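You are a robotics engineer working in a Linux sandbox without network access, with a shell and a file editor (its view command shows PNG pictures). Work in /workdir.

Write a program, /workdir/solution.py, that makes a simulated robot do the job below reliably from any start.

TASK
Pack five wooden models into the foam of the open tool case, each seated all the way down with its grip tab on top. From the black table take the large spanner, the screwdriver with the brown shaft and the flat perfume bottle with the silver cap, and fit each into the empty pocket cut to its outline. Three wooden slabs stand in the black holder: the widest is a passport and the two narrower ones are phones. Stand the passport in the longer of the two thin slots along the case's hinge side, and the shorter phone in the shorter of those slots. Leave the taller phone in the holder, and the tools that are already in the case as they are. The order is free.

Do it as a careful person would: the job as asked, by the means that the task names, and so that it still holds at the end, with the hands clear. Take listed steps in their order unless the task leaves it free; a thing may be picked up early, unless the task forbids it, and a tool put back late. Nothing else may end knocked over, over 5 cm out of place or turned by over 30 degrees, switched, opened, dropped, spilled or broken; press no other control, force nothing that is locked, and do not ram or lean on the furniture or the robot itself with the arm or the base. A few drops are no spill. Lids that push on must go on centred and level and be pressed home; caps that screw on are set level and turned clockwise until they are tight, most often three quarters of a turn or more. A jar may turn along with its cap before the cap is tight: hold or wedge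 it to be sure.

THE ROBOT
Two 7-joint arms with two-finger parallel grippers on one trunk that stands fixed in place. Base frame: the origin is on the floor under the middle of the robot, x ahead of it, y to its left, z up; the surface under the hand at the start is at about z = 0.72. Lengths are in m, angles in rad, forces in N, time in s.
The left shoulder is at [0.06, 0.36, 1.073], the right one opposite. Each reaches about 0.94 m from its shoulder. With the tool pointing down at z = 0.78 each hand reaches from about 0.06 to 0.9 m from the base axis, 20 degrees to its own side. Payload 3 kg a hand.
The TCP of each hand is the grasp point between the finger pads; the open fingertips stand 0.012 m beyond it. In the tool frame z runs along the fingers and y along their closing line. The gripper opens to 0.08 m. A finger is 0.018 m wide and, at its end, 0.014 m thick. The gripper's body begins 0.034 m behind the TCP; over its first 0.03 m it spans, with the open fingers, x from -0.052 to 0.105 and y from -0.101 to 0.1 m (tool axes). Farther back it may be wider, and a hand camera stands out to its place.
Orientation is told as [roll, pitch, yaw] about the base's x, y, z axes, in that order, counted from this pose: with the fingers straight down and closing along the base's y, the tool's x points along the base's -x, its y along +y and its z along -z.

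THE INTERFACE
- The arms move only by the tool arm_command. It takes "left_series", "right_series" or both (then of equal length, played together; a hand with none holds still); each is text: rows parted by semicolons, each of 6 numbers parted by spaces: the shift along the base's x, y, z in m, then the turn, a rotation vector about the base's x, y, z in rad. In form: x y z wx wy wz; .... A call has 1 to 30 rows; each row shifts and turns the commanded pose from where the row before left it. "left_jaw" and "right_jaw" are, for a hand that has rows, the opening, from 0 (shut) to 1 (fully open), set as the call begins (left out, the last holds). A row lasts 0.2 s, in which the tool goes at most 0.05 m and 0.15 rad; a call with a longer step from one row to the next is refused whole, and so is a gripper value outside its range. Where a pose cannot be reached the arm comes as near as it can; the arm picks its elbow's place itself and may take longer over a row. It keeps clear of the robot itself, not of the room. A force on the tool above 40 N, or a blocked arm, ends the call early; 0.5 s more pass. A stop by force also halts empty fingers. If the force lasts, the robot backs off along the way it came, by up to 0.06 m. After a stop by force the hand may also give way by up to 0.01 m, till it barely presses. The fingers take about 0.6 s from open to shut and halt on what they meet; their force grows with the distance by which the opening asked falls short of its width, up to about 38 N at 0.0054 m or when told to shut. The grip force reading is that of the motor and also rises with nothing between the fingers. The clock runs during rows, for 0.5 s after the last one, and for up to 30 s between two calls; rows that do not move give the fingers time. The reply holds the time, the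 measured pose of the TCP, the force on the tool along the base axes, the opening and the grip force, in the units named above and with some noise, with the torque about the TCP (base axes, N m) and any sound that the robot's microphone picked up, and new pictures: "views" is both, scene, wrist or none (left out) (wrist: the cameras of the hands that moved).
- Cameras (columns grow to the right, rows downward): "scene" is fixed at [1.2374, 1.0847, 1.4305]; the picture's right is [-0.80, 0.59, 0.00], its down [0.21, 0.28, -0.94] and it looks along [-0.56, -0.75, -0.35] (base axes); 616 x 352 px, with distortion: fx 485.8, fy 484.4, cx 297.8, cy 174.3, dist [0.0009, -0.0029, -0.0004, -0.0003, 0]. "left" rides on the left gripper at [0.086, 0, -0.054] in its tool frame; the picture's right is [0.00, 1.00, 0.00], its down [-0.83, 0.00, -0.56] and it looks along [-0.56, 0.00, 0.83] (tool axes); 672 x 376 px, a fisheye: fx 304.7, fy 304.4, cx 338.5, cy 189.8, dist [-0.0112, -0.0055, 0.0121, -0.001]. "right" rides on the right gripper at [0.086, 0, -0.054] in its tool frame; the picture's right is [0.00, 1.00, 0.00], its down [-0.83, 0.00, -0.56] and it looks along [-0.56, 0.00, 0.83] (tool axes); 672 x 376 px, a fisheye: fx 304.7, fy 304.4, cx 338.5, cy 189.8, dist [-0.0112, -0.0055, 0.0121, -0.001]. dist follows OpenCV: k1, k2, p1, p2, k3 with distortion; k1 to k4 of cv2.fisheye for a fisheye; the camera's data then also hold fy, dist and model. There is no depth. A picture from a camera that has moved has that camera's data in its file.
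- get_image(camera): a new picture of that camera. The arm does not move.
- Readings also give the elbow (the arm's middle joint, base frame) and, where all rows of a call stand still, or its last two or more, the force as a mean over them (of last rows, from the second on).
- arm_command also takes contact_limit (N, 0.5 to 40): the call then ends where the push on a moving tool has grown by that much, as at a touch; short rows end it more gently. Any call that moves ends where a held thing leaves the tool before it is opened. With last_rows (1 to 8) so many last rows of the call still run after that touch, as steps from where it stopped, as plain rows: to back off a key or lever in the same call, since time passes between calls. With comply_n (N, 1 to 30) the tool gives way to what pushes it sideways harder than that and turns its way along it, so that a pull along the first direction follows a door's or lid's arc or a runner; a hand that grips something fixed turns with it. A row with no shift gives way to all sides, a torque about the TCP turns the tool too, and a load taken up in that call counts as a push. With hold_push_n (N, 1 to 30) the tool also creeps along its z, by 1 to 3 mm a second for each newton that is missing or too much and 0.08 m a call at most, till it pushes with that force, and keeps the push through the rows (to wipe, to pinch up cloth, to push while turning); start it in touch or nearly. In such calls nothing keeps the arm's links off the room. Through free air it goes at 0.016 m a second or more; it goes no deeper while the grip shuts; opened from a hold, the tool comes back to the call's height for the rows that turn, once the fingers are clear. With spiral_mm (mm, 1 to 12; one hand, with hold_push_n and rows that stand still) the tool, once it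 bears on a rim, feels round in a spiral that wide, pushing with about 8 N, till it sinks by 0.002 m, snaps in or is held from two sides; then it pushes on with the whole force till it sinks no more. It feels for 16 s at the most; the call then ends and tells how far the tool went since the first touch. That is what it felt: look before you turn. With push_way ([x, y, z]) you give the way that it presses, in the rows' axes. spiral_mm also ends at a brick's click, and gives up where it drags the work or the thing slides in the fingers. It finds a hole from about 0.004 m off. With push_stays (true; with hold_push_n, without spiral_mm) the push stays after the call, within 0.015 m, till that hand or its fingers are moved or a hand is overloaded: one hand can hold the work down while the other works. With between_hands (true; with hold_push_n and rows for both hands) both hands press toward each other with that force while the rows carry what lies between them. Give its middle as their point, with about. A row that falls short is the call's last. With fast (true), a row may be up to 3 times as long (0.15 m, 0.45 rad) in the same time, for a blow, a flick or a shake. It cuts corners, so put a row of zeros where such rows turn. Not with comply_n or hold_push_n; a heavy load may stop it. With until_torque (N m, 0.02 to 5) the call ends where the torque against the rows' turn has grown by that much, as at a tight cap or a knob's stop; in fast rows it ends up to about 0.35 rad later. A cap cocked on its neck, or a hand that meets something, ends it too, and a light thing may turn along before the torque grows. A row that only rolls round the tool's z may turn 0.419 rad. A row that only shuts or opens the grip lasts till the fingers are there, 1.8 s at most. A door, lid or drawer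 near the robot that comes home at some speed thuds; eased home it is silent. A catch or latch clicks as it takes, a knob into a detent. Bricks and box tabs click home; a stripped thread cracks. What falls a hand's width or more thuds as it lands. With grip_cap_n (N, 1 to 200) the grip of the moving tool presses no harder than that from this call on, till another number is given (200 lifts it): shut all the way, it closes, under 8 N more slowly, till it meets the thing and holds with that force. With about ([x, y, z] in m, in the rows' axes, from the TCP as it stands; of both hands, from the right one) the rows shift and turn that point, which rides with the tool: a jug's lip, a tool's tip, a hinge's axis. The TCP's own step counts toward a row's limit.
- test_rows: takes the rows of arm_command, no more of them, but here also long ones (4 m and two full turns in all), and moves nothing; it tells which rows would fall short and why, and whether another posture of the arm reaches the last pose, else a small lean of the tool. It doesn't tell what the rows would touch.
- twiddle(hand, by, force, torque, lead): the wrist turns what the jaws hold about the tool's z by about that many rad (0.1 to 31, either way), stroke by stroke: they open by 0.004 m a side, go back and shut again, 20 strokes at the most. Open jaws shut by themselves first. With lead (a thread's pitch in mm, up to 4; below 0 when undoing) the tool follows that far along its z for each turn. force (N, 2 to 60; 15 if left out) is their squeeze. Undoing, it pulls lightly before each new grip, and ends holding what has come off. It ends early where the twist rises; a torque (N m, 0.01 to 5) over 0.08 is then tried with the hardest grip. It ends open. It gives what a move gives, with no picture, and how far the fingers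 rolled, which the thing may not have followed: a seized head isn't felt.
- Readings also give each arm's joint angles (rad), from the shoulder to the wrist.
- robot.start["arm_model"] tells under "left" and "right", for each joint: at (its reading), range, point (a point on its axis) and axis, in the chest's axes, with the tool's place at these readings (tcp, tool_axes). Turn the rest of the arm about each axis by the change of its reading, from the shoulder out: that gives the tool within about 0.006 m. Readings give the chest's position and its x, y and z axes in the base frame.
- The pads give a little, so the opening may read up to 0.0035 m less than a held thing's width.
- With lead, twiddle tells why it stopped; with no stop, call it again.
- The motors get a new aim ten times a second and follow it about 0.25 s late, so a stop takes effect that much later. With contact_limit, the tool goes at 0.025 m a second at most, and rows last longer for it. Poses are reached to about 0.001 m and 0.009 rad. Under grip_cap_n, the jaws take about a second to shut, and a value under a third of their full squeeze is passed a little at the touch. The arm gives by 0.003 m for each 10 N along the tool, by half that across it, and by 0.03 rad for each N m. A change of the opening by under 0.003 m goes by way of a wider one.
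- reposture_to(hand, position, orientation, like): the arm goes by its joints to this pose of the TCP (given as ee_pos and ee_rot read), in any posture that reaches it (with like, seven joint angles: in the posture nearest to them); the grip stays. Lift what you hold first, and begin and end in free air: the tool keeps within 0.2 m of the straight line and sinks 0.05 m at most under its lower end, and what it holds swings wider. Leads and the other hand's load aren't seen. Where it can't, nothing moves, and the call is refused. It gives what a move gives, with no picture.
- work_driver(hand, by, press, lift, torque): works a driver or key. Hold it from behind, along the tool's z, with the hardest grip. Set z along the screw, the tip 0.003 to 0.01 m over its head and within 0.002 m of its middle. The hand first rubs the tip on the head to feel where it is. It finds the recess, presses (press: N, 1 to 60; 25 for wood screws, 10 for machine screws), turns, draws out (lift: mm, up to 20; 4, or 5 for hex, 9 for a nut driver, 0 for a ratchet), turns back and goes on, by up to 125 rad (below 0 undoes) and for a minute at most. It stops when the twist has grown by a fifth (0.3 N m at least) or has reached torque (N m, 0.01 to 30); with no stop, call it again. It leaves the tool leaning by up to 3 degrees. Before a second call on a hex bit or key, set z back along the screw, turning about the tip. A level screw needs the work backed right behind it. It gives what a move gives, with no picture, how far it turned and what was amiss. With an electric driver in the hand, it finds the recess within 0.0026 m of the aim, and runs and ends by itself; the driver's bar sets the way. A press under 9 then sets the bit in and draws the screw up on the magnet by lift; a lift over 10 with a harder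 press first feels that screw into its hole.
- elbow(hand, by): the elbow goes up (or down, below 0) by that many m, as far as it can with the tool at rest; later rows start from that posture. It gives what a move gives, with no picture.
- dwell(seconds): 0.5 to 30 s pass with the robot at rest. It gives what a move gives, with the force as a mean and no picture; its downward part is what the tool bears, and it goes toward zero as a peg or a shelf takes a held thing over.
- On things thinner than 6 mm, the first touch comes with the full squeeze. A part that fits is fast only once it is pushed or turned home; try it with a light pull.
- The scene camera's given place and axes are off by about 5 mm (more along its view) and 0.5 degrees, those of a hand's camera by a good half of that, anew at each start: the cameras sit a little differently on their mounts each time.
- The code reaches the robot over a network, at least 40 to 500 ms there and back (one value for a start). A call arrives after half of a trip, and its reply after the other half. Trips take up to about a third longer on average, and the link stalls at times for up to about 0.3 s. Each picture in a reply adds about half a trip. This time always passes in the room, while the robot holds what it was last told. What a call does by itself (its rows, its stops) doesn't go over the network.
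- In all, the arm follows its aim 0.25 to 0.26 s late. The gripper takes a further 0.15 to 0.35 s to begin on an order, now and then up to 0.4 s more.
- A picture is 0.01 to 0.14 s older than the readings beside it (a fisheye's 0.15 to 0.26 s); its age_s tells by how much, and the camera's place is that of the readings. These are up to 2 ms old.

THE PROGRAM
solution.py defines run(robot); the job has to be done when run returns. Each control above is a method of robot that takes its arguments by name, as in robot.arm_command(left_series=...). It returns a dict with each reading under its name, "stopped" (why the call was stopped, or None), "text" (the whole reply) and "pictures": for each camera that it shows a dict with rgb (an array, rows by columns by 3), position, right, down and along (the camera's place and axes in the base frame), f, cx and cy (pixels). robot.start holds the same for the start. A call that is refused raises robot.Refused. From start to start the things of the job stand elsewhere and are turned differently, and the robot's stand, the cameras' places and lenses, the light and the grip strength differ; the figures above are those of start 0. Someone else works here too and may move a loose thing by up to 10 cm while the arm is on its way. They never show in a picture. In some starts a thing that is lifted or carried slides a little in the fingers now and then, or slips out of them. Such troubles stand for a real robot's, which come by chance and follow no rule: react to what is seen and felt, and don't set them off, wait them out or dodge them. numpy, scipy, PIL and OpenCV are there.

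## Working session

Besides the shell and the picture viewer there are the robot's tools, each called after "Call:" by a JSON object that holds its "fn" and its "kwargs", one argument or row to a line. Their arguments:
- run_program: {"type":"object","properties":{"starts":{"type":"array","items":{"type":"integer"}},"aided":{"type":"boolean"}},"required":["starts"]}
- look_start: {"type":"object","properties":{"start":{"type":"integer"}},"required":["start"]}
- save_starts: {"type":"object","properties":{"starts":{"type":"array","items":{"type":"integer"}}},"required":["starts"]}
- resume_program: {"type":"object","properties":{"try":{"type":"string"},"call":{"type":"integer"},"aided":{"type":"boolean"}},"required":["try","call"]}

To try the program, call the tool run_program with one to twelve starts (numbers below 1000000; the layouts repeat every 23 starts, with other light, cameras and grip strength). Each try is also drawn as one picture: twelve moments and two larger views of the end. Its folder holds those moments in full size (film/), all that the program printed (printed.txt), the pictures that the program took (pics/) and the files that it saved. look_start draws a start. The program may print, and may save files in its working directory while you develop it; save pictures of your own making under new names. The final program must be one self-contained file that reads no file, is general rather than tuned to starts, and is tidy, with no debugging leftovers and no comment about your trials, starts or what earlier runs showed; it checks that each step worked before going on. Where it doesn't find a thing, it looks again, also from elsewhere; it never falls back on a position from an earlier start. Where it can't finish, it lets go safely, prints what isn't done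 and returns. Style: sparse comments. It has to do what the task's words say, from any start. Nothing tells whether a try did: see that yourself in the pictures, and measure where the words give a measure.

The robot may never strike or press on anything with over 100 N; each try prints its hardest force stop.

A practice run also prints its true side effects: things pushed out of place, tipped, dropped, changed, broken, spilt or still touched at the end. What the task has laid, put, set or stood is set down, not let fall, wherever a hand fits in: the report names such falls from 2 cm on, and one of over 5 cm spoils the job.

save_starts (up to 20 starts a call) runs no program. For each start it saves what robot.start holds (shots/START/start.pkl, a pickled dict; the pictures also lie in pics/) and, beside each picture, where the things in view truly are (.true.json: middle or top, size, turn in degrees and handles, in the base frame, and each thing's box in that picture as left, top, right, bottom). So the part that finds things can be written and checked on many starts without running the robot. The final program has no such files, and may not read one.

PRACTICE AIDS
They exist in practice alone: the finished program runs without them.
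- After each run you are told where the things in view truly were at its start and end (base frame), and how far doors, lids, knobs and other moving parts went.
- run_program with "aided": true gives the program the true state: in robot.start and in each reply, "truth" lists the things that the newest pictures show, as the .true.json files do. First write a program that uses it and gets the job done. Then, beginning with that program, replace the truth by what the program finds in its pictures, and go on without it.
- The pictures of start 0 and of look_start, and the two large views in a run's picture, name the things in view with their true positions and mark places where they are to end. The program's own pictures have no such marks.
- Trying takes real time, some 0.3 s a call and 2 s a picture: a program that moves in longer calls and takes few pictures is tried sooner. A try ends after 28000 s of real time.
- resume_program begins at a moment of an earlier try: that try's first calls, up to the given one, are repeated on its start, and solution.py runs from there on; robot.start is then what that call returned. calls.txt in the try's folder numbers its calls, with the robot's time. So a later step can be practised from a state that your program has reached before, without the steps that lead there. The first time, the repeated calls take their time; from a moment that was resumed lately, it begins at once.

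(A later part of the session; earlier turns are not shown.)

```bash
cd /workdir && cat src/d_arm.py src/e_hand.py
```

```text
# ---------------------------------------------------------------- planning

DOWN = turn(Y, np.pi)
WIDE = 0.08
TRAVEL_MARGIN = 18 * MM


def facing(yaw, tilt):
    """Tool orientation; at yaw 0 the camera is nearest the robot, and a positive tilt points the fingers away from it."""
    return turn(Z, yaw) @ turn(Y, -np.asarray(tilt, float)) @ DOWN


def spread(poses, step, angle):
    """Poses at even steps along straight lines through the given ones, without the first."""
    poses = np.asarray(poses)
    legs = difference(poses[:-1], poses[1:])
    reached = np.r_[0, np.cumsum(np.maximum(norm(legs[:, :3]) / step, norm(legs[:, 3:]) / angle) + 1e-9)]
    places = np.linspace(0, reached[-1], int(reached[-1] * 0.999) + 2)[1:]
    leg = np.clip(np.searchsorted(reached, places) - 1, 0, len(legs) - 1)
    part = legs[leg] * ((places - reached[leg]) / np.diff(reached)[leg])[:, None]
    result = pose(rotvec=part[:, 3:]) @ poses[leg]
    result[:, :3, 3] = origin(poses[leg]) + part[:, :3]
    return result


def sweep(start, end, positions, shares, long_way):
    """Poses that turn from start to end about the vertical, the short or the long way round."""
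    yaw = (heading(end[..., 1:]) - heading(start[..., 1:]) + np.pi) % (2 * np.pi) - np.pi
    lean = rotvec(turn(Z, -yaw) @ end @ inverse(start))
    yaw = yaw - np.where(yaw > 0, 2, -2) * np.pi * long_way
    poses = turn(Z, shares * yaw[..., None]) @ pose(rotvec=shares[..., None] * lean[..., None, :]) @ start
    poses[..., :3, 3] = positions
    return poses


@functools.cache
def hand_points(opening, fine):
    gripper = gripper_boxes(opening)
    fingers = Boxes(gripper.frames[:6], gripper.halves[:6])
    body = Boxes(gripper.frames[6:], gripper.halves[6:]) + FITTINGS
    return fingers.skin(8 * MM if fine else 30 * MM), body.skin(14 * MM if fine else 32 * MM)


def hand_room(tools, opening, obstacles, fine=True, margin=0.0):
    """The room to spare round the hand. In fine work the fingers need little of it."""
    fingers, body = (obstacles.distance(carry(tools, points)).min(-1) for points in hand_points(round(opening, 3), fine))
    return np.minimum((fingers - 2 * MM - margin) * (8 if fine else 1), body - 6 * MM)


class Kinematics:
    """One arm as its controller moves it: along straight lines, with the least joint motion."""

    def __init__(self, model, chest):
        self.rest = np.array(model['at'])
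        self.low, self.high = np.transpose(model['range'])
        self.low[3] = 0.6
        self.axes = unit(np.array(model['axis']) @ chest[:3, :3].T)
        self.points = carry(chest, np.array(model['point']))
        self.twists = np.zeros((7, 4, 4))
        self.twists[:, :3, :3] = np.cross(np.eye(3), self.axes[:, None])
        self.twists[:, :3, 3] = np.cross(self.points, self.axes)
        self.home = pose(model['tcp'])
        self.home[:3, :3] = Rotation.from_matrix(np.transpose(model['tool_axes'])).as_matrix()
        self.home = chest @ self.home
        shoulder, upper, elbow, wrist, flange = self.points[[1, 2, 3, 5, 6]]
        forearm = self.axes[4] * np.sign(self.axes[4] @ (wrist - elbow))
        side, back = self.axes[5], -self.home[:3, 2]
        balls = [(2, shoulder + s * (upper - shoulder), 0.075) for s in (0.45, 0.75)]
        balls += [(2, elbow + s * self.axes[3], 0.075) for s in (-0.045, 0.045)]
        balls += [(4, wrist - s * forearm, 0.064) for s in (0.38, 0.33, 0.28, 0.23)]
        balls += [(4, wrist - s * forearm + t * side, r) for s, t, r in
                  ((0.18, 0.04, 0.056), (0.13, 0.075, 0.042), (0.095, 0.085, 0.04), (0.055, 0.09, 0.042), (0, 0.08, 0.055))]
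        balls += [(5, wrist + s * side, 0.055) for s in (0, 0.04)]
        balls += [(5, flange + s * back, 0.05) for s in (0.06, 0.09, 0.12, 0.148)]
        self.ball_links, self.balls, self.radii = (np.array(column) for column in zip(*balls))

    def links(self, joints):
        angles = (joints - self.rest)[..., None, None]
        steps = np.eye(4) + np.sin(angles) * self.twists + (1 - np.cos(angles)) * (self.twists @ self.twists)
        return np.stack(list(itertools.accumulate(np.moveaxis(steps, -3, 0), np.matmul)), -3)

    def ball_places(self, joints):
        return carry(self.links(joints)[..., self.ball_links, :, :], self.balls[:, None])[..., 0, :]

    def boxes(self, joints):
        links = Boxes(pose(self.ball_places(joints)), np.outer(self.radii, (1, 1, 1)))
        return links + Boxes.spanning((-52, 110, -102, 102, -145, 12)).at(self.links(joints)[6] @ self.home)

    def room(self, joints, obstacles):
        return (obstacles.distance(self.ball_places(joints)) - self.radii - 6 * MM).min(-1)

    def follow(self, joints, ways, upright=False):
        """The joints along each way (ways by steps), and how far they stay from their limits."""
        joints = np.broadcast_to(joints, (len(ways), 7))
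        free = np.arange(7) != 2 if upright else np.ones(7)
        trace, misses = [], []
        for goals in np.moveaxis(ways, 1, 0):
            joints = joints * free
            for _ in range(3):
                links = self.links(joints)
                tool = links[:, 6] @ self.home
                axes = (links[..., :3, :3] @ self.axes[..., None])[..., 0] * free[:, None]
                levers = origin(tool)[:, None] - carry(links, self.points[:, None])[..., 0, :]
                jacobian = np.concatenate([np.cross(axes, levers), axes], -1)
                error = difference(tool, goals)
                gram = np.swapaxes(jacobian, 1, 2) @ jacobian + 1e-4 * np.eye(6)
                step = (jacobian @ np.linalg.solve(gram, error[..., None]))[..., 0]
                joints = joints + step / np.maximum(1, abs(step).max(1, keepdims=True) / 0.4)
            trace.append(joints)
            misses.append(norm(error))
        trace = np.stack(trace, 1)
        play = np.minimum(trace - self.low, (self.high - trace) * (1, 1, 1, 2, 1, 1, 1)).min(-1)
        return trace, np.where(np.stack(misses, 1) < 0.02, play, -1)

    def posture(self, tools):
        """The joints that reach each pose with the elbow up, and their play."""
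        shares = np.linspace(0, 1, 9)[1:]
        both = np.concatenate([tools, tools])
        positions = origin(self.home) + shares[:, None] * (origin(both) - origin(self.home))[:, None]
        ways = sweep(self.home, both, positions, shares, np.arange(len(both)) >= len(tools))
        trace, play = self.follow(self.rest, ways, upright=True)
        best = play[:, -1].reshape(2, -1).argmax(0) * len(tools) + np.arange(len(tools))
        return trace[best, -1], play[best, -1]

    def line(self, joints, poses, opening, obstacles, play=0.03, margin=0.0):
        """The joints at the end of straight moves through these poses, if the arm and the hand can make them."""
        way = spread(poses, 0.01, 0.05)
        (trace,), (plays,) = self.follow(joints, way[None])
        room = np.minimum(self.room(trace, obstacles), hand_room(way, opening, obstacles + TRUNK, margin=margin))
        if plays.min() > play and room.min() > margin:
            return trace[-1]

    def route(self, joints, start, end, opening, obstacles, load=np.zeros((0, 3)), play=0.1, tries=3):
        """A clear way through the air and the joints at its end, or None. The load's points are in the tool's frame."""
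        a, b = origin(start), origin(end)
        random = np.random.default_rng(0)
        for attempt in range(tries):
            if attempt:
                count = 60
                middle = (a + b) / 2 + random.normal(0, 0.12, (count, 3)) - 0.05 * X
                middle[:, 2] = max(a[2], b[2]) + random.uniform(-0.03, 0.2, count)
                rise, share = random.uniform(-0.3, 1.3, (2, count, 1)).clip(0, 1), random.uniform(-0.3, 1.3, count).clip(0, 1)
            else:
                height, rise = np.array(list(itertools.product((0, 0.04, 0.09, 0.15), (0, 0.6, 1)))).T
                middle = np.c_[np.tile((a + b)[:2] / 2, (len(height), 1)), max(a[2], b[2]) + height]
                middle[0] = (a + b) / 2
                rise, share = np.array([rise, rise])[..., None], np.full(len(height), 0.5)
            ends = [p + Z * r * np.maximum(middle[:, 2:] - p[2], 0) for p, r in zip((a, b), rise)]
            places = np.stack(np.broadcast_arrays(a, ends[0], middle, ends[1], b), 1)
            knots = np.dstack([places, np.stack(np.broadcast_arrays(0, 0, share, 1, 1), 1)])
            knots, long_way = np.concatenate([knots, knots]), np.arange(2 * len(knots)) >= len(knots)
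            angle = norm(difference(start, end)[3:])
            legs = np.diff(knots, axis=1)
            legs[..., 3] *= 0.15 * np.where(long_way, 2 * np.pi - angle, angle)[:, None]
            reached = np.cumsum(np.c_[np.zeros(len(knots)), norm(legs) + 1e-9], 1)
            dense = np.array([[np.interp(np.linspace(0, r[-1], 41), r, column) for column in k.T] for r, k in zip(reached, knots)])
            ways = sweep(start, end, np.swapaxes(dense[:, :3], 1, 2), dense[:, 3], long_way)
            trace, plays = self.follow(joints, ways)
            able = np.flatnonzero((plays.min(1) > np.minimum(play, plays[:, 0] - 0.02)) & (plays[:, -1] > play))
            if not len(able):
                continue
            ways, trace, length = ways[able], trace[able], reached[able, -1]
            room = np.minimum(self.room(trace, obstacles), hand_room(ways, opening, obstacles + TRUNK, fine=False))
            if len(load):
                room = np.minimum(room, (obstacles + TRUNK).distance(carry(ways, load)).min(-1))
            gone = np.linspace(0, 1, 41) * length[:, None]
            needed = np.minimum(room[:, :1] + 0.15 * gone, room[:, -1:].clip(4 * MM) + 0.15 * gone[:, ::-1]) - 3 * MM
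            cost = length + 3 * (0.05 - room[:, 4:-4].min(1)).clip(0) + 0.1 * abs(trace[:, -1, 2])
            cost[(room < np.minimum(needed, TRAVEL_MARGIN)).any(1)] = np.inf
            if cost.min() < np.inf:
                return ways[cost.argmin()], trace[cost.argmin(), -1]


def tab_grips(model):
    """Grips from above on the tab: across it or by its ends, with the hand leaning about the closing line."""
    length, thickness, height = np.ptp(model.tab, axis=1)
    for quarter, tilt, slide, shallow in itertools.product(range(4), np.arange(-45, 46, 5) * DEG, (0, -1, 1), (0, 1)):
        by_ends, depth = quarter % 2, height - (4 + 4 * shallow) * MM
        if not (by_ends and slide):
            hold = facing(quarter * np.pi / 2, tilt)
            middle = np.r_[model.tab[:2].mean(1) + (slide * (length / 2 - 12 * MM), 0), model.height - depth / 2]
            rise = 12 * MM * np.cos(tilt) + 9 * MM * abs(np.sin(tilt)) - depth / 2
            hold[:3, 3] = middle + hold[:3, 2] * rise / hold[2, 2]
            yield hold, length if by_ends else thickness, 1.5 * by_ends + 0.5 * abs(slide) + 0.6 * shallow


def other_grips(model):
    """Grips from all sides, for a model that lies awkwardly; the fingers reach as deep as a surface under it allows."""
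    for line, width, places in model.pinches:
        for place, sign, angle in itertools.product(np.multiply(places, MM), (1, -1), np.arange(0, 360, 10) * DEG):
            hold = pose(place)
            ahead = turn(line, angle)[:3, :3] @ np.roll(line, 1)
            hold[:3, :3] = np.transpose([np.cross(sign * line, ahead), sign * line, ahead])
            tools = model.rests @ hold
            tools = tools[tools[:, 2, 2] < -0.3]
            short = (2.5 * MM + 9 * MM * abs(tools[:, 2, 0]) - origin(tools)[:, 2]) / -tools[:, 2, 2] + 12 * MM
            for back in np.unique(np.ceil(np.r_[0, short[short < 18 * MM].clip(0)] / MM)):
                yield hold @ placed(0, 0, -back), width * MM, 2.5 + back / 8 + norm(np.cross(place - model.middle, line)) / 0.05


class Grips:
    """Ways to hold a model, as poses of the tool in its frame."""

    def __init__(self, rows):
        self.holds, self.widths, self.costs = (np.array(column) for column in zip(*rows))
        self.openings = np.minimum(self.widths + np.where(self.widths > 0.02, 16, 24) * MM, WIDE).round(3)

    def strain(self, arms, frame, rise, obstacles, among=True):
        """By arm and grip, how awkward it is to hold the model at this pose and to lift it; infinite if impossible."""
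        tools = frame @ self.holds
        among = np.broadcast_to(among, (len(arms), len(tools))) & (tools[:, 2, 2] < 0.05)
        spare, cost = np.zeros(len(tools)), np.full(among.shape, np.inf)
        for opening in np.unique(self.openings[among.any(0)]):
            chosen = among.any(0) & (self.openings == opening)
            spare[chosen] = hand_room(tools[chosen], opening, obstacles + TRUNK)
        for arm, row, chosen in zip(arms, cost, among & (spare > 0)):
            if chosen.any():
                joints, play = arm.kinematics.posture(tools[chosen])
                lifted, lifted_play = arm.kinematics.follow(joints, shifted(tools[chosen], rise * Z)[:, None].repeat(2, 1))
                play = np.minimum(play, lifted_play[:, -1])
                room = np.minimum(arm.kinematics.room(np.stack([joints, lifted[:, -1]]), obstacles).min(0), spare[chosen])
                tight = 2 * (1 - room / 0.016).clip(0) ** 2 + 2 * (1 - play / 0.45).clip(0) + 3 * (1 + tools[chosen, 2, 2])
                row[chosen] = np.where((room > 0) & (play > 0.12), tight, np.inf)
        return cost


# ---------------------------------------------------------------- moving

SETTLE = 3


class Setback(Exception):
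    """A step did not work out."""


class Arm:
    """One arm of the robot, with its gripper and camera."""

    def __init__(self, robot, side):
        self.robot, self.side = robot, side
        chest = pose(robot.start['chest position'])
        chest[:3, :3] = Rotation.from_matrix(np.transpose(robot.start['chest axes'])).as_matrix()
        self.kinematics = Kinematics(robot.start['arm_model'][side], chest)
        self.outward = 1 if side == 'left' else -1
        self.parking = pose((0.33, 0.56 * self.outward, 1.22)) @ DOWN
        self.ready = pose((0.41, 0.24 * self.outward, 1.2)) @ DOWN
        self.ready_joints = self.kinematics.posture(self.ready[None])[0][0]
        self.camera = Camera()
        self.case = None
        self.opening = WIDE
        self.read(robot.start)

    def read(self, reply):
        self.reply = reply
        self.tool = pose(reply[self.side + '_ee_pos'], Rotation.from_euler('xyz', reply[self.side + '_ee_rot']).as_rotvec()) @ DOWN
        self.joints = np.array(reply[self.side + '_joint angles'])
        self.width = reply[self.side + '_width']

    def call(self, control, **arguments):
        try:
            self.read(control(**arguments))
        except self.robot.Refused as refusal:
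            raise Setback(f'the {self.side} arm refused: {refusal}') from None

    def command(self, rows, **options):
        series = ';'.join(' '.join(f'{value:.6f}' for value in row) for row in rows)
        self.call(self.robot.arm_command, **{self.side + '_series': series}, **options)

    def move(self, poses, step=0.04, angle=0.13, look=False):
        way = [self.tool, *spread([self.tool, *poses], step, angle)]
        way = np.array(way + way[-1:] * (SETTLE if look else 0))
        for first in range(0, len(way) - 1, 30):
            part = way[first:first + 31]
            views = 'wrist' if look and first + 31 >= len(way) else 'none'
            self.command(difference(part[:-1], part[1:]), views=views)
            miss = difference(self.tool, part[-1])
            if self.reply['stopped'] or norm(miss[:3]) > 0.012 or norm(miss[3:]) > 0.06:
                raise Setback(self.reply['stopped'] or f'the {self.side} arm fell short')
        return self.view() if look else None

    def feel(self, goal, overshoot=0.0):
        """Moves straight to the goal and then slowly lower; tells whether a touch ended the move."""
        way = [self.tool, *spread([self.tool, goal], 4.5 * MM, 0.03)]
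        way = np.array(way + [shifted(goal, -depth * Z) for depth in np.arange(0, overshoot, 1.5 * MM) + 1.5 * MM])
        for first in range(0, len(way) - 1, 30):
            part = way[first:first + 31]
            self.command(difference(part[:-1], part[1:]), contact_limit=5)
            if self.reply['stopped']:
                return True
        return False

    def align(self, goal, tolerance):
        for _ in range(3):
            miss = difference(self.tool, goal)
            if norm(miss[:3]) < tolerance and norm(miss[3:]) < 8 * tolerance:
                return
            self.move([goal], 0.01, 0.04)

    def straighten(self):
        """At the ready pose, brings back an elbow that has wandered."""
        if abs(self.joints - self.ready_joints).max() > 0.15:
            self.call(self.robot.reposture_to, hand=self.side, position=origin(self.ready).tolist(), orientation=[0, 0, 0],
                      like=self.ready_joints.tolist())

    def open(self, opening):
        if opening != self.opening:
            self.command(np.zeros((1, 6)), **{self.side + '_jaw': opening / WIDE})
            self.opening = opening

    def grips(self, width):
        return self.opening == 0 and abs(self.width + 0.5 * MM - width) < 2.5 * MM

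    def view(self):
        return View(self.reply['pictures'][self.side], self.tool, self.width, self.camera)

    def look(self):
        self.command(np.zeros((1, 6)), views='wrist')
        return self.view()
```

```bash
cd /workdir && sed -n 1,300p src/f_job.py
```

```text
# ---------------------------------------------------------------- the job

HOVER = 0.06
CLEARANCE = 0.025
WIDE_REACH = (14, 8, 5, 3, 2, 2)
Plan = collections.namedtuple('Plan', 'arm hold width opening target')


def pick_of(costs, count):
    """Marks some of the possible choices: the cheapest, and as many again from among the rest."""
    order = np.argsort(costs, axis=None)[:np.isfinite(costs).sum()]
    chosen = np.zeros(costs.shape, bool)
    chosen.flat[np.r_[order[:count // 2], np.random.default_rng(0).permutation(order[count // 2:])[:count // 2]]] = True
    return chosen


class Job:
    def __init__(self, robot):
        self.left, self.right = self.arms = Arm(robot, 'left'), Arm(robot, 'right')
        self.tall_phone = slab('tall phone', 70.8, 9.5, 156.5, 7, 41.3, 176.6)
        self.passport = slab('passport', 90.6, 11.6, 125.1, 0, 46.6, 146.7, placed(-198.2, -151.5, -85))
        self.phone = slab('short phone', 70.8, 9.5, 128.5, 7, 41.3, 148.6, placed(-91.9, -150.9, -110))
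        self.spanner, self.screwdriver, self.bottle = spanner(), screwdriver(), bottle()
        self.to_pack = [self.bottle, self.passport, self.phone, self.screwdriver, self.spanner]
        self.models = [*self.to_pack, self.tall_phone]
        self.case = None
        self.holder = self.idle_arm = Boxes()
        self.holder_mark = self.spare_slot = None
        self.wary = True
        self.hold = None

    # ---- what is where

    def furniture(self):
        return (CASE + GLASS).at(self.case) + self.holder

    def things(self, without=None):
        return sum((m.bulk.at(m.pose) for m in self.models if m.pose is not None and m is not without), Boxes())

    def obstacles(self, without=None):
        """While things are being looked for, this takes in all that could stand on the table."""
        return TABLE.grown(0.2 * Z * self.wary) + self.furniture() + self.things(without) + self.idle_arm

    def screens(self, without=None):
        """What hides things from a camera; the top of the foam is left open."""
        sunk = Boxes(CASE.frames[:1], CASE.halves[:1] - 5 * MM) + Boxes(CASE.frames[1:], CASE.halves[1:])
        return sunk.at(self.case) + self.things(without).grown(2 * MM)

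    def missing(self):
        return [model for model in self.models if model.pose is None]

    def in_case(self, frame):
        x, y, z = origin(inverse(self.case) @ frame)
        return abs(x) < 0.33 and abs(y) < 0.25 and z > -0.15

    def in_holder(self, model, frame):
        return model.slab and frame[2, 2] > 0.9 and 0.01 < origin(frame)[2] - TABLE_Z < HOLDER_HEIGHT

    def packed(self, model):
        if model.pose is None:
            return False
        offset = inverse(self.case @ model.seat) @ model.pose
        return norm(origin(offset)) < 0.01 and abs(carry(offset, model.points) - model.points)[:, 2].max() < 5 * MM

    def sunk(self, model, frame):
        """How deep a model at this pose stands in the foam or the holder."""
        if self.in_case(frame):
            return max(FOAM_Z - carry(frame, model.points)[:, 2].min(), 0)
        return TABLE_Z + HOLDER_HEIGHT - origin(frame)[2] if self.in_holder(model, frame) else 0

    # ---- going and looking

    def travel(self, arm, goal, look=False):
        found = arm.kinematics.route(arm.joints, arm.tool, goal, arm.opening, self.obstacles())
        if found:
            arm.move(found[0][1:], look=look)
        return bool(found)

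    def activate(self, arm):
        other = self.left if arm is self.right else self.right
        self.idle_arm = other.kinematics.boxes(other.joints)

    def go_to(self, arm, goal):
        self.activate(arm)
        if norm(difference(arm.tool, goal)) < 0.02 or self.travel(arm, goal):
            return
        upright = pose(origin(arm.tool), Z * (heading(arm.tool[:, 1:]) - np.pi / 2)) @ DOWN
        steps = [shifted(start, np.multiply(offset, MM)) for offset in ((0, 0, 60), (-80, 0, 60), (0, 0, 150), (-150, 0, 100))
                 for start in (arm.tool, upright)]
        for step in steps:
            joints = arm.kinematics.line(arm.joints, [arm.tool, step], arm.opening, self.obstacles(), play=-0.02, margin=-5 * MM)
            if joints is not None and arm.kinematics.route(joints, step, goal, arm.opening, self.obstacles(), tries=2):
                arm.move([step], 0.02)
                if self.travel(arm, goal):
                    return
        raise Setback(f'the {arm.side} arm has no way out')

    def make_room(self, arm):
        other = self.left if arm is self.right else self.right
        self.go_to(other, other.parking)
        self.activate(arm)

    def look_at(self, arm, target, distance, yaw):
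        """A view of the target from about this distance and yaw, or None."""
        options = np.array(list(itertools.product((1, 1.2, 1.45), (0, -20, 20, -45, 45), range(-30, 31, 10))))
        tools = facing((yaw + options[:, 1]) * DEG, options[:, 2] * DEG)
        sight = tools[:, :3, :3] @ unit(LENS_AXES @ (0, -0.12, 1))
        eyes = target - sight * distance * options[:, :1]
        tools[:, :3, 3] = eyes - tools[:, :3, :3] @ LENS_PLACE
        joints, play = arm.kinematics.posture(tools)
        obstacles, screens = self.obstacles(), self.screens()
        room = np.minimum(arm.kinematics.room(joints, obstacles), hand_room(tools, arm.opening, obstacles + TRUNK, fine=False))
        cost = 2 * options[:, 0] + abs(options[:, 1]) / 40 + 4 * sight[:, 2]
        able = [k for k in np.argsort(cost) if play[k] > 0.2 and room[k] > 0.025
                and not screens.hide(eyes[k], (target + 0.06 * unit(eyes[k] - target))[None])[0]]
        for k in able[:4]:
            if self.travel(arm, tools[k], look=True):
                return arm.view()

    def views_of(self, arm, target, *wishes):
        self.make_room(arm)
        views = [self.look_at(arm, np.asarray(target, float), distance, arm.outward * yaw) for distance, yaw in wishes]
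        return [view for view in views if view]

    def spot(self, x, y, z):
        """A place given by x and y in the case's frame, at the height z."""
        return carry(self.case, np.array([(x, y, z - FOAM_Z)]))[0]

    # ---- finding

    def find_the_case(self):
        self.case = find_case([arm.view() for arm in self.arms])
        for arm, yaw in itertools.product(self.arms, (-0.4, 0.8, -0.4)):
            if self.case is None:
                self.case = find_case([arm.move([arm.tool @ turn(Z, yaw)], look=True)])
        if self.case is None:
            raise Setback('the case is not in sight')

    def calibrate(self, arm):
        """Fits the case and the camera's mount to views of the foam from several sides."""
        middle = self.spot(-0.17, 0.03 if arm is self.left else -0.06, FOAM_Z)
        views = self.views_of(arm, middle, (0.3, 0), (0.2, -130), (0.2, -70), (0.18, -10), (0.2, 50))
        for _ in range(2):
            fit = Fit(views, FOAM, self.case, (20, 20, 0.3, 0.02, 0.02, 3), screens=self.things(), calibrate=True,
                      reaches=WIDE_REACH) if len(views) > 1 else None
            if fit and fit.match > 0.4:
                self.case = arm.case = fit.pose
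                colours = np.concatenate([view.sample(view.rgb, carry(self.case, FOAM.edges[:, :3])) for view in views])
                arm.camera.blue_gain = float(np.median(colours[:, 0] / (colours[:, 2] + 0.1)))
                return
            arm.camera.mount = Camera().mount
            views += self.views_of(arm, middle, (0.26, -40), (0.26, 20))
            found = find_case(views) if views else None
            self.case = self.case if found is None else found
        raise Setback(f'the {arm.side} camera cannot make out the foam')

    def track_case(self, arm, view):
        """Updates the case from a view of its foam, and follows it with all that lies in it if it has been shifted."""
        screens = self.things().grown(4 * MM)
        fit = Fit([view], FOAM, arm.case, (1, 1, 0.1, 0.01, 0.01, 0.2), screens=screens, reaches=(5, 3, 2, 2))
        if fit.count < 60:
            return
        if fit.match < 0.4:
            found = find_case([view])
            fit = Fit([view], FOAM, arm.case if found is None else found, (10, 10, 0.1, 0.01, 0.01, 2), screens=screens,
                      reaches=WIDE_REACH)
            if fit.match < 0.6:
                return
            shift = fit.pose @ inverse(arm.case)
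            for model in filter(self.packed, self.to_pack):
                model.pose = shift @ model.pose
            for either in self.arms:
                either.case = shift @ either.case
        self.case = arm.case = fit.pose

    def refine(self, model, views, guess, slack, **options):
        screens = self.screens(model)
        if self.in_holder(model, guess):
            screens += HOLDER_SLOT.at(pose(origin(guess) * (1, 1, 0) + TABLE_Z * Z, Z * heading(guess)))
        return Fit(views, model, guess, slack, **{'pivot': pose(origin(guess), Z * heading(guess)), 'screens': screens, **options})

    def at_rest(self, model, views, guess, reaches=(8, 5, 3, 2, 2)):
        """The fit of a model that rests as in the guess, unless a tilted or raised pose fits much better."""
        slack = (8, 8, 0.2, 2, 0.2, 5) if model.slab and guess[2, 2] > 0.9 else (8, 8, 0.2, 0.1, 0.1, 5)
        fit = self.refine(model, views, guess, slack, reaches=reaches)
        if 0.2 < fit.match < 0.7 and (model.leads or len(views) == 1):
            free = self.refine(model, views, fit.pose, (10, 10, 10, 8, 8, 5), reaches=WIDE_REACH)
            if free.match > max(fit.match + 0.2, 0.65) and carry(free.pose, model.points)[:, 2].min() > TABLE_Z - 3 * MM:
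                return free
        return fit

    def rests(self, model, height):
        """The ways in which the model may be lying on a surface at this height."""
        if model.slab:
            return [pose(HOLDER_FLOOR_Z * Z)] * (height == TABLE_Z) + [shifted(model.rests[0], height * Z)] * bool(model.leads)
        return shifted(model.rests[:None if model.leads else 1], height * Z)

    def recognise(self, views, region, height):
        """Searches a region (x0, x1, y0, y1) of a surface for the missing models; the best fits claim their places first."""
        fits, field = [], woodiness(views, self.screens())
        for model in self.missing() if views else []:
            guesses = [frame for rest in self.rests(model, height) for frame in candidates(model, field, region, rest)]
            if height == FOAM_Z and model.seat is not None:
                guesses.append(self.case @ model.seat)
            found = [self.at_rest(model, views, guess) for guess in guesses if self.vacant(model, guess)]
            best = max(found, key=lambda fit: fit.score, default=None)
            if best and 0.3 < best.score < 0.85:
                found += [self.at_rest(model, views, guess) for guess in model.lookalikes(best.pose)]
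            fits += [(fit, model) for fit in found]
        for fit, model in sorted(fits, key=lambda entry: -entry[0].score):
            if model.pose is None and fit.score > 0.5 and self.vacant(model, fit.pose):
                model.pose = fit.pose

    def vacant(self, model, frame):
        return np.mean(self.things(model).distance(carry(frame, model.points)) < 3 * MM) < 0.2

    def survey(self):
        """Looks over the table in front of the case, and then over the foam, until every model is found."""
        x, y, _ = origin(self.case)
        views = []
        for distance, yaws in ((0.42, (0, -70)), (0.38, (50, -120))):
            if self.missing():
                for arm, stations in ((self.right, (-0.12,)), (self.left, (0.14, 0.45))):
                    if arm.case is None:
                        self.calibrate(arm)
                    for station in stations:
                        views += self.views_of(arm, self.spot(-0.5, station, TABLE_Z + 0.03), *((distance, yaw) for yaw in yaws))
                self.recognise(views, (x - 0.78, x - 0.05, y - 0.45, y + 0.95), TABLE_Z)
            if self.missing():
                views_of_foam = self.views_of(self.left, self.spot(-0.14, 0, FOAM_Z), *((0.33, yaw) for yaw in yaws))
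                self.recognise(views_of_foam, (x - 0.34, x + 0.2, y - 0.26, y + 0.26), FOAM_Z)

    def search(self):
        """Looks for the missing models, first where they were last known to be."""
        for arm in self.arms:
            if origin(arm.tool)[2] < 1.05:
                self.go_to(arm, arm.ready)
        self.wary = True
        try:
            for model in self.missing():
                for lead in model.leads:
                    if model.pose is None:
                        height = FOAM_Z if self.in_case(pose((*lead[:2], FOAM_Z))) else TABLE_Z
                        arm = min(self.arms, key=lambda arm: norm(lead - arm.kinematics.points[0]))
                        views = self.views_of(arm, (*lead[:2], height + 0.04), (0.38, 0), (0.36, -60))
                        self.recognise(views, np.repeat(lead[:2], 2) + (-0.26, 0.26, -0.26, 0.26), height)
            self.survey()
        finally:
            self.wary = False
        self.track_holder()

    def lose(self, model, *leads):
        """Marks a model as missing; if it stood in the holder, the others there may have gone with it."""
        together = [m for m in self.models if m.pose is not None and self.in_holder(m, m.pose)]
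        for each in together if model in together else [model]:
            each.pose, each.leads, each.rechecked = None, list(leads), True

    def track_holder(self):
        """Outlines the holder round the slabs; later it goes along with the tall phone."""
        standing = [m for m in self.models if m.pose is not None and self.in_holder(m, m.pose)]
        if not standing:
            return
        anchor = standing[-1].pose
        mark = pose(origin(anchor) * (1, 1, 0) + TABLE_Z * Z, Z * heading(anchor))
        if self.holder_mark is None:
            feet = np.concatenate([carry(inverse(mark) @ m.pose, m.points[m.points[:, 2] < 0.05]) for m in standing]) / MM
            low, high = feet.min(0) - (18, 22, 0), feet.max(0) + (18, 22, 0)
            self.holder = Boxes.spanning((low[0], high[0], low[1], high[1], 0, HOLDER_HEIGHT / MM)).at(mark)
            self.holder_mark = mark if len(standing) == 3 else None
            self.spare_slot = self.passport.pose if self.passport in standing else None
        elif self.tall_phone in standing and norm(origin(mark) - origin(self.holder_mark)) > 8 * MM:
            mark = max(self.turned_too(self.tall_phone, mark), key=lambda frame: frame[:3, 0] @ self.holder_mark[:3, 0])
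            shift = mark @ inverse(self.holder_mark)
            self.holder, self.spare_slot, self.holder_mark = self.holder.at(shift), shift @ self.spare_slot, mark

    # ---- choosing a grip

    def turned_too(self, model, frame):
        return [frame, frame @ turn(Z, np.pi)] if model.slab else [frame]

    def free_places(self, model, rest):
        """Poses on the table at which the model, lying in this way, has room round it."""
        frames = np.array([placed(x, y, (TABLE_Z - FOAM_Z) / MM, yaw) @ rest for x, y, yaw in
                           itertools.product((-470, -530), range(80, 480, 60), range(0, 360, 30))])
        points = carry(frames, model.points)
        free = (self.furniture() + self.things(model)).distance(carry(self.case, points)).min(1) > 0.03
        free &= TABLE_TOP.distance(points).max(1) < -0.015
        return list(self.case @ np.random.default_rng(0).permutation(frames[free])[:36])

    def stages(self, model):
        """Groups of places where the model can be set down for a new grip, each a step farther from being packed."""
        if model.slab and self.spare_slot is not None and self.vacant(model, self.spare_slot):
            yield self.turned_too(model, pose(origin(self.spare_slot), Z * heading(self.spare_slot)))
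        for rest in model.rests[:3]:
            yield self.free_places(model, rest)

    def plans(self, model, grips, stages=()):
        """Plans to bring the model to its seat, best first; then plans to bring it to each group of stages."""
```

```bash
cd /workdir && sed -n 300,570p src/f_job.py
```

```text
        """Plans to bring the model to its seat, best first; then plans to bring it to each group of stages."""
        others = self.obstacles(without=model)

        def strain(frame, among=True):
            return grips.strain(self.arms, frame, self.sunk(model, frame) + CLEARANCE, others + model.bulk.at(frame), among)

        stretch = [[norm(origin(model.pose) - arm.kinematics.points[0])] for arm in self.arms]
        pick = strain(model.pose) + grips.costs + 2 * np.array(stretch)
        eyes, screens = carry(model.pose @ grips.holds, LENS_PLACE[None])[:, 0], self.screens(model)
        marks = carry(model.pose, np.random.default_rng(0).permutation(model.points))
        pick += 3 * np.mean([screens.hide(mark, eyes) for mark in marks[self.holder.distance(marks) > 0][:12]], 0)
        for failure in model.failures:
            pick[self.arms.index(failure.arm)] += norm(difference(failure.hold, grips.holds)[:, 3:]) < 0.3
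        finish = None
        for places in filter(None, itertools.chain([self.turned_too(model, self.case @ model.seat)], stages)):
            useful = len(places) < 3 or pick_of(pick, 70) | pick_of(finish, 40)
            costs = np.array([strain(place, useful) for place in places])
            if finish is not None:
                costs += (costs + finish).min((1, 2), keepdims=True) + 3
            totals = pick + costs
            for _ in range(10):
                place, arm, grip = np.unravel_index(totals.argmin(), totals.shape)
                if totals[place, arm, grip] < np.inf:
                    hold = grips.holds[grip]
                    yield Plan(self.arms[arm], hold, grips.widths[grip], grips.openings[grip], inverse(self.case) @ places[place])
                    totals[:, arm] += norm(difference(hold, grips.holds)[:, 3:]) < 0.2
                    totals[place] += 0.5
                    totals[place, arm, grip] = np.inf
            finish = np.minimum(np.inf if finish is None else finish, costs.min(0) + grips.costs)

    def way_in(self, arm, joints, start, grasp, opening):
        """A route through the air to near a grasp, from where the hand goes straight down or along its fingers."""
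        obstacles = self.obstacles()
        for height, back in itertools.product((HOVER, 0.13, 0.2), (Z, -grasp[:3, 2])):
            above = shifted(grasp, height * back)
            if hand_room(spread([grasp, above], 0.01, 1), opening, obstacles).min() > 0:
                route = arm.kinematics.route(joints, start, above, opening, obstacles, tries=2)
                there = arm.kinematics.line(route[1], [above, grasp], opening, obstacles) if route else None
                if there is not None:
                    return [*route[0][1:], shifted(grasp, HOVER * back)], there, back

    def way_out(self, arm, joints, model, frame, hold, opening, target, held=False):
        """The straight moves that free a held model, and the route from there to above its target."""
        grasp, goal = frame @ hold, target @ hold
        above = shifted(goal, (self.sunk(model, target) + CLEARANCE) * Z)
        load, obstacles = carry(inverse(hold), model.points), self.obstacles(model)
        beside = self.furniture() + self.things(model)
        sunk = self.sunk(model, frame)
        slides = [np.zeros(3)] + [length * turn(Z, k * np.pi / 4)[:3, 0] for length in (0.02, 0.05, 0.09, 0.14) for k in range(8)]
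        least = sunk + CLEARANCE
        heights = [h for h in (FOAM_Z + 0.045 - carry(frame, model.points)[:, 2].min(), 0.13, 0.07) if h > least] + [least]
        margin, tries = (-1.5 * MM, 12) if held else (0, 4)
        for slide, height in itertools.product(slides, heights):
            clear = (sunk + (0.012 if sunk else 0.005)) * Z
            moves = [shifted(grasp, offset) for offset in (0 * Z, clear, clear + slide, height * Z + slide)]
            gaps = beside.distance(carry(spread(moves[1:], 0.01, 1), load)).min(1)
            if gaps.min() < min(8 * MM, gaps[0] - MM) or gaps[-1] < 6 * MM:
                continue
            free = arm.kinematics.line(joints, moves, opening, obstacles, margin=margin)
            if free is None:
                continue
            route = arm.kinematics.route(free, moves[-1], above, opening, obstacles, load, tries=2 + held)
            if route and arm.kinematics.line(route[1], [above, goal], opening, obstacles, margin=margin) is not None:
                return moves[1:], route[0]
            tries -= 1
            if not tries:
                return None

    def choose(self, model):
        self.idle_arm = Boxes()
        usual, every = Grips(tab_grips(model)), Grips([*tab_grips(model), *other_grips(model)])
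        for plan in itertools.chain(self.plans(model, usual), self.plans(model, every, self.stages(model))):
            arm = plan.arm
            way = self.way_in(arm, arm.ready_joints, arm.ready, model.pose @ plan.hold, plan.opening)
            if way and self.way_out(arm, way[1], model, model.pose, plan.hold, plan.opening, arm.case @ plan.target):
                return plan

    # ---- picking and placing

    def approach(self, model, plan):
        """Brings the open hand near the model and checks that it is still there; gives the way back from it."""
        arm = plan.arm
        self.make_room(arm)
        self.go_to(arm, arm.ready)
        arm.straighten()
        arm.open(plan.opening)
        way = self.way_in(arm, arm.joints, arm.tool, model.pose @ plan.hold, plan.opening)
        if not way:
            raise Setback(f'there is no way to the {model.name}')
        view = arm.move(way[0], look=True)
        guesses = [model.pose, *model.lookalikes(model.pose)]
        fit = best_fit((self.at_rest(model, [view], guess, WIDE_REACH) for guess in guesses), 0.85)
        if fit.match < (0.45 if model.rechecked else 0.65):
            self.lose(model, origin(model.pose))
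            raise Setback(f'the {model.name} is not where it was')
        turned = norm(difference(model.pose, fit.pose)[3:])
        model.pose, model.rechecked = fit.pose, False
        if turned > 0.5:
            raise Setback(f'the {model.name} is turned otherwise')
        return way[2]

    def grasp(self, model, plan, back):
        arm, grasp = plan.arm, model.pose @ plan.hold
        above = shifted(grasp, HOVER * back)
        if arm.kinematics.line(arm.joints, [arm.tool, above, grasp], plan.opening, self.obstacles(), margin=-MM) is None:
            raise Setback(f'the way to the {model.name} is not free')
        arm.move([above, shifted(grasp, 0.03 * back)], 0.015)
        if not arm.feel(grasp):
            arm.align(grasp, MM)
            arm.open(0)
        if arm.grips(plan.width):
            self.hold = inverse(model.pose) @ arm.tool
            if self.in_hand(model, plan, arm.look()) > 0.4:
                return
        arm.open(plan.opening)
        arm.move([above], 0.015)
        raise Setback(f'the fingers missed the {model.name}')

    def in_hand(self, model, plan, view, pitches=(0, -8, 8)):
        """Updates where the hand is on the held model; gives how well the view bears that out."""
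        slack = (3, 0.7, 3, 0.7, 4, 0.7) if plan.width < 0.02 else (2, 0.7, 3, 1.5, 4, 3)
        model.pose = view.tool @ inverse(self.hold)
        guesses = (pose(-slid * MM * Z) @ view.tool @ turn(Y, pitch * DEG) @ inverse(self.hold)
                   for pitch, slid in itertools.product(pitches, (0, 8)))
        fit = best_fit((self.refine(model, [view], guess, slack, pivot=view.tool, reaches=WIDE_REACH) for guess in guesses), 0.7)
        if fit.match < 0.55 and len(pitches) == 3:
            return self.in_hand(model, plan, view, (*pitches, *np.outer(range(18, 91, 12), (-1, 1)).flat))
        if fit.match > 0.4:
            model.pose, self.hold = fit.pose, inverse(fit.pose) @ view.tool
        return fit.match

    def bring(self, model, plan, target):
        """Carries the held model to above its target and looks there; plans anew if it swings in the fingers."""
        arm = plan.arm
        for attempt in range(3):
            hold = self.hold
            ways = self.way_out(arm, arm.joints, model, arm.tool @ inverse(hold), hold, plan.opening, arm.case @ target, held=True)
            if not ways:
                raise Setback(f'the {model.name} cannot be carried in this grip')
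            view = arm.move(ways[0], 0.015, look=plan.width > 0.009)
            if view:
                self.in_hand(model, plan, view)
            if norm(difference(hold, self.hold)[3:]) < 0.12:
                return arm.move(ways[1][1:], 0.03, 0.12, look=True)
        raise Setback(f'the {model.name} keeps swinging in the fingers')

    def deliver(self, model, plan, target):
        """Carries the held model to a pose given in the case's frame, and lowers it until it rests there."""
        arm = plan.arm
        sunk = self.sunk(model, arm.case @ target)

        def aim(view, nudge):
            for _ in range(3):
                self.in_hand(model, plan, view)
                self.track_case(arm, view)
                goal = arm.case @ target @ placed(*nudge, 0) @ self.hold
                miss = difference(arm.tool, goal)
                if norm(miss[:2]) < 0.025 and norm(miss[3:]) < 0.15:
                    return goal, shifted(goal, (sunk + 7 * MM) * Z)
                view = self.bring(model, plan, target)
            raise Setback(f'the {model.name} cannot be lined up with its place')

        view = self.bring(model, plan, target)
        for nudge in ((0, 0), (0, 0), (2, 0), (-2, 0), (0, 2), (0, -2)):
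            goal, entry = aim(view, nudge)
            level = shifted(entry, (origin(arm.tool) - origin(entry))[2].clip(0) * Z)
            goal, entry = aim(arm.move([level, entry], 0.01, 0.04, look=True), nudge)
            arm.align(entry, 0.5 * MM)
            touched = arm.feel(shifted(goal, 6 * MM * Z), overshoot=18 * MM)
            if not arm.grips(plan.width):
                raise Setback(f'the {model.name} left the fingers')
            if touched and (origin(arm.tool) - origin(goal))[2] < 9 * MM:
                return
            view = arm.move([shifted(arm.tool, ((origin(entry) - origin(arm.tool))[2] + 0.012) * Z)], 0.01, look=True)
        raise Setback(f'the {model.name} does not go down into its place')

    def release(self, model, plan, expected):
        """Lets go, withdraws and checks how the model lies."""
        arm = plan.arm
        arm.open(plan.opening)
        model.pose = expected
        fit = self.at_rest(model, [arm.move([shifted(arm.tool, 0.045 * Z)], 0.015, look=True)], expected, WIDE_REACH)
        if fit.match > 0.5:
            model.pose = fit.pose
        else:
            self.lose(model, origin(expected))

    def abandon(self, model, plan, source):
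        """After a setback, puts a model that is still held back where it came from, or else down where it is."""
        arm = plan.arm
        for _ in range(2):
            if arm.grips(plan.width):
                with contextlib.suppress(Setback):
                    self.deliver(model, plan, inverse(arm.case) @ source)
                    return self.release(model, plan, source)
        if arm.grips(plan.width):
            arm.feel(shifted(arm.tool, (TABLE_Z - origin(arm.tool)[2]) * Z))
            return self.release(model, plan, arm.tool @ inverse(self.hold))
        arm.open(plan.opening)
        under = origin(arm.tool @ inverse(self.hold))
        model.pose = source
        if norm((under - origin(source))[:2]) > 0.1:
            model.pose, model.leads = None, [under, origin(source)]

    def transfer(self, model, plan):
        source = None
        try:
            self.grasp(model, plan, self.approach(model, plan))
            source = model.pose
            self.deliver(model, plan, plan.target)
        except Setback:
            if model.pose is not None and (source is None or plan.arm.grips(plan.width)):
                model.failures.append(plan)
            if source is not None:
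                self.abandon(model, plan, source)
            raise
        self.release(model, plan, plan.arm.case @ plan.target)

    def pack(self, model):
        """Makes a few attempts to pack a model; gives the last thing that went wrong."""
        trouble = None
        for _ in range(5):
            try:
                if model.pose is None:
                    self.search()
                if model.pose is None:
                    return f'the {model.name} was not found'
                if not self.packed(model):
                    plan = self.choose(model)
                    if plan is None:
                        return f'no grip serves to move the {model.name}'
                    self.transfer(model, plan)
            except Setback as setback:
                trouble = str(setback)
        return trouble

    def inspect(self):
        """Checks that the packed models still lie in their seats."""
        arm = min(self.arms, key=lambda arm: norm(origin(arm.tool) - origin(self.case)))
        views = self.views_of(arm, self.spot(-0.16, 0, FOAM_Z), (0.33, 0))
        for view in views:
            self.track_case(arm, view)
            for model in filter(self.packed, self.to_pack):
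                fit = self.at_rest(model, [view], model.pose)
                if fit.count > 40 and fit.match < 0.4:
                    self.lose(model, origin(model.pose))

    def run(self):
        troubles = {}
        try:
            self.find_the_case()
            self.search()
            for _ in range(3):
                troubles = {model: self.pack(model) for model in self.to_pack}
                with contextlib.suppress(Setback):
                    self.inspect()
                if all(map(self.packed, self.to_pack)):
                    break
        except Setback as setback:
            troubles = dict.fromkeys(self.to_pack, str(setback))
        for arm in self.arms if self.case is not None else []:
            with contextlib.suppress(Setback):
                self.go_to(arm, arm.parking)
        for model in self.to_pack:
            if not self.packed(model):
                print(f'Not done: the {model.name} is not packed ({troubles[model] or "it does not lie in its seat"}).')


def run(robot):
    Job(robot).run()
```

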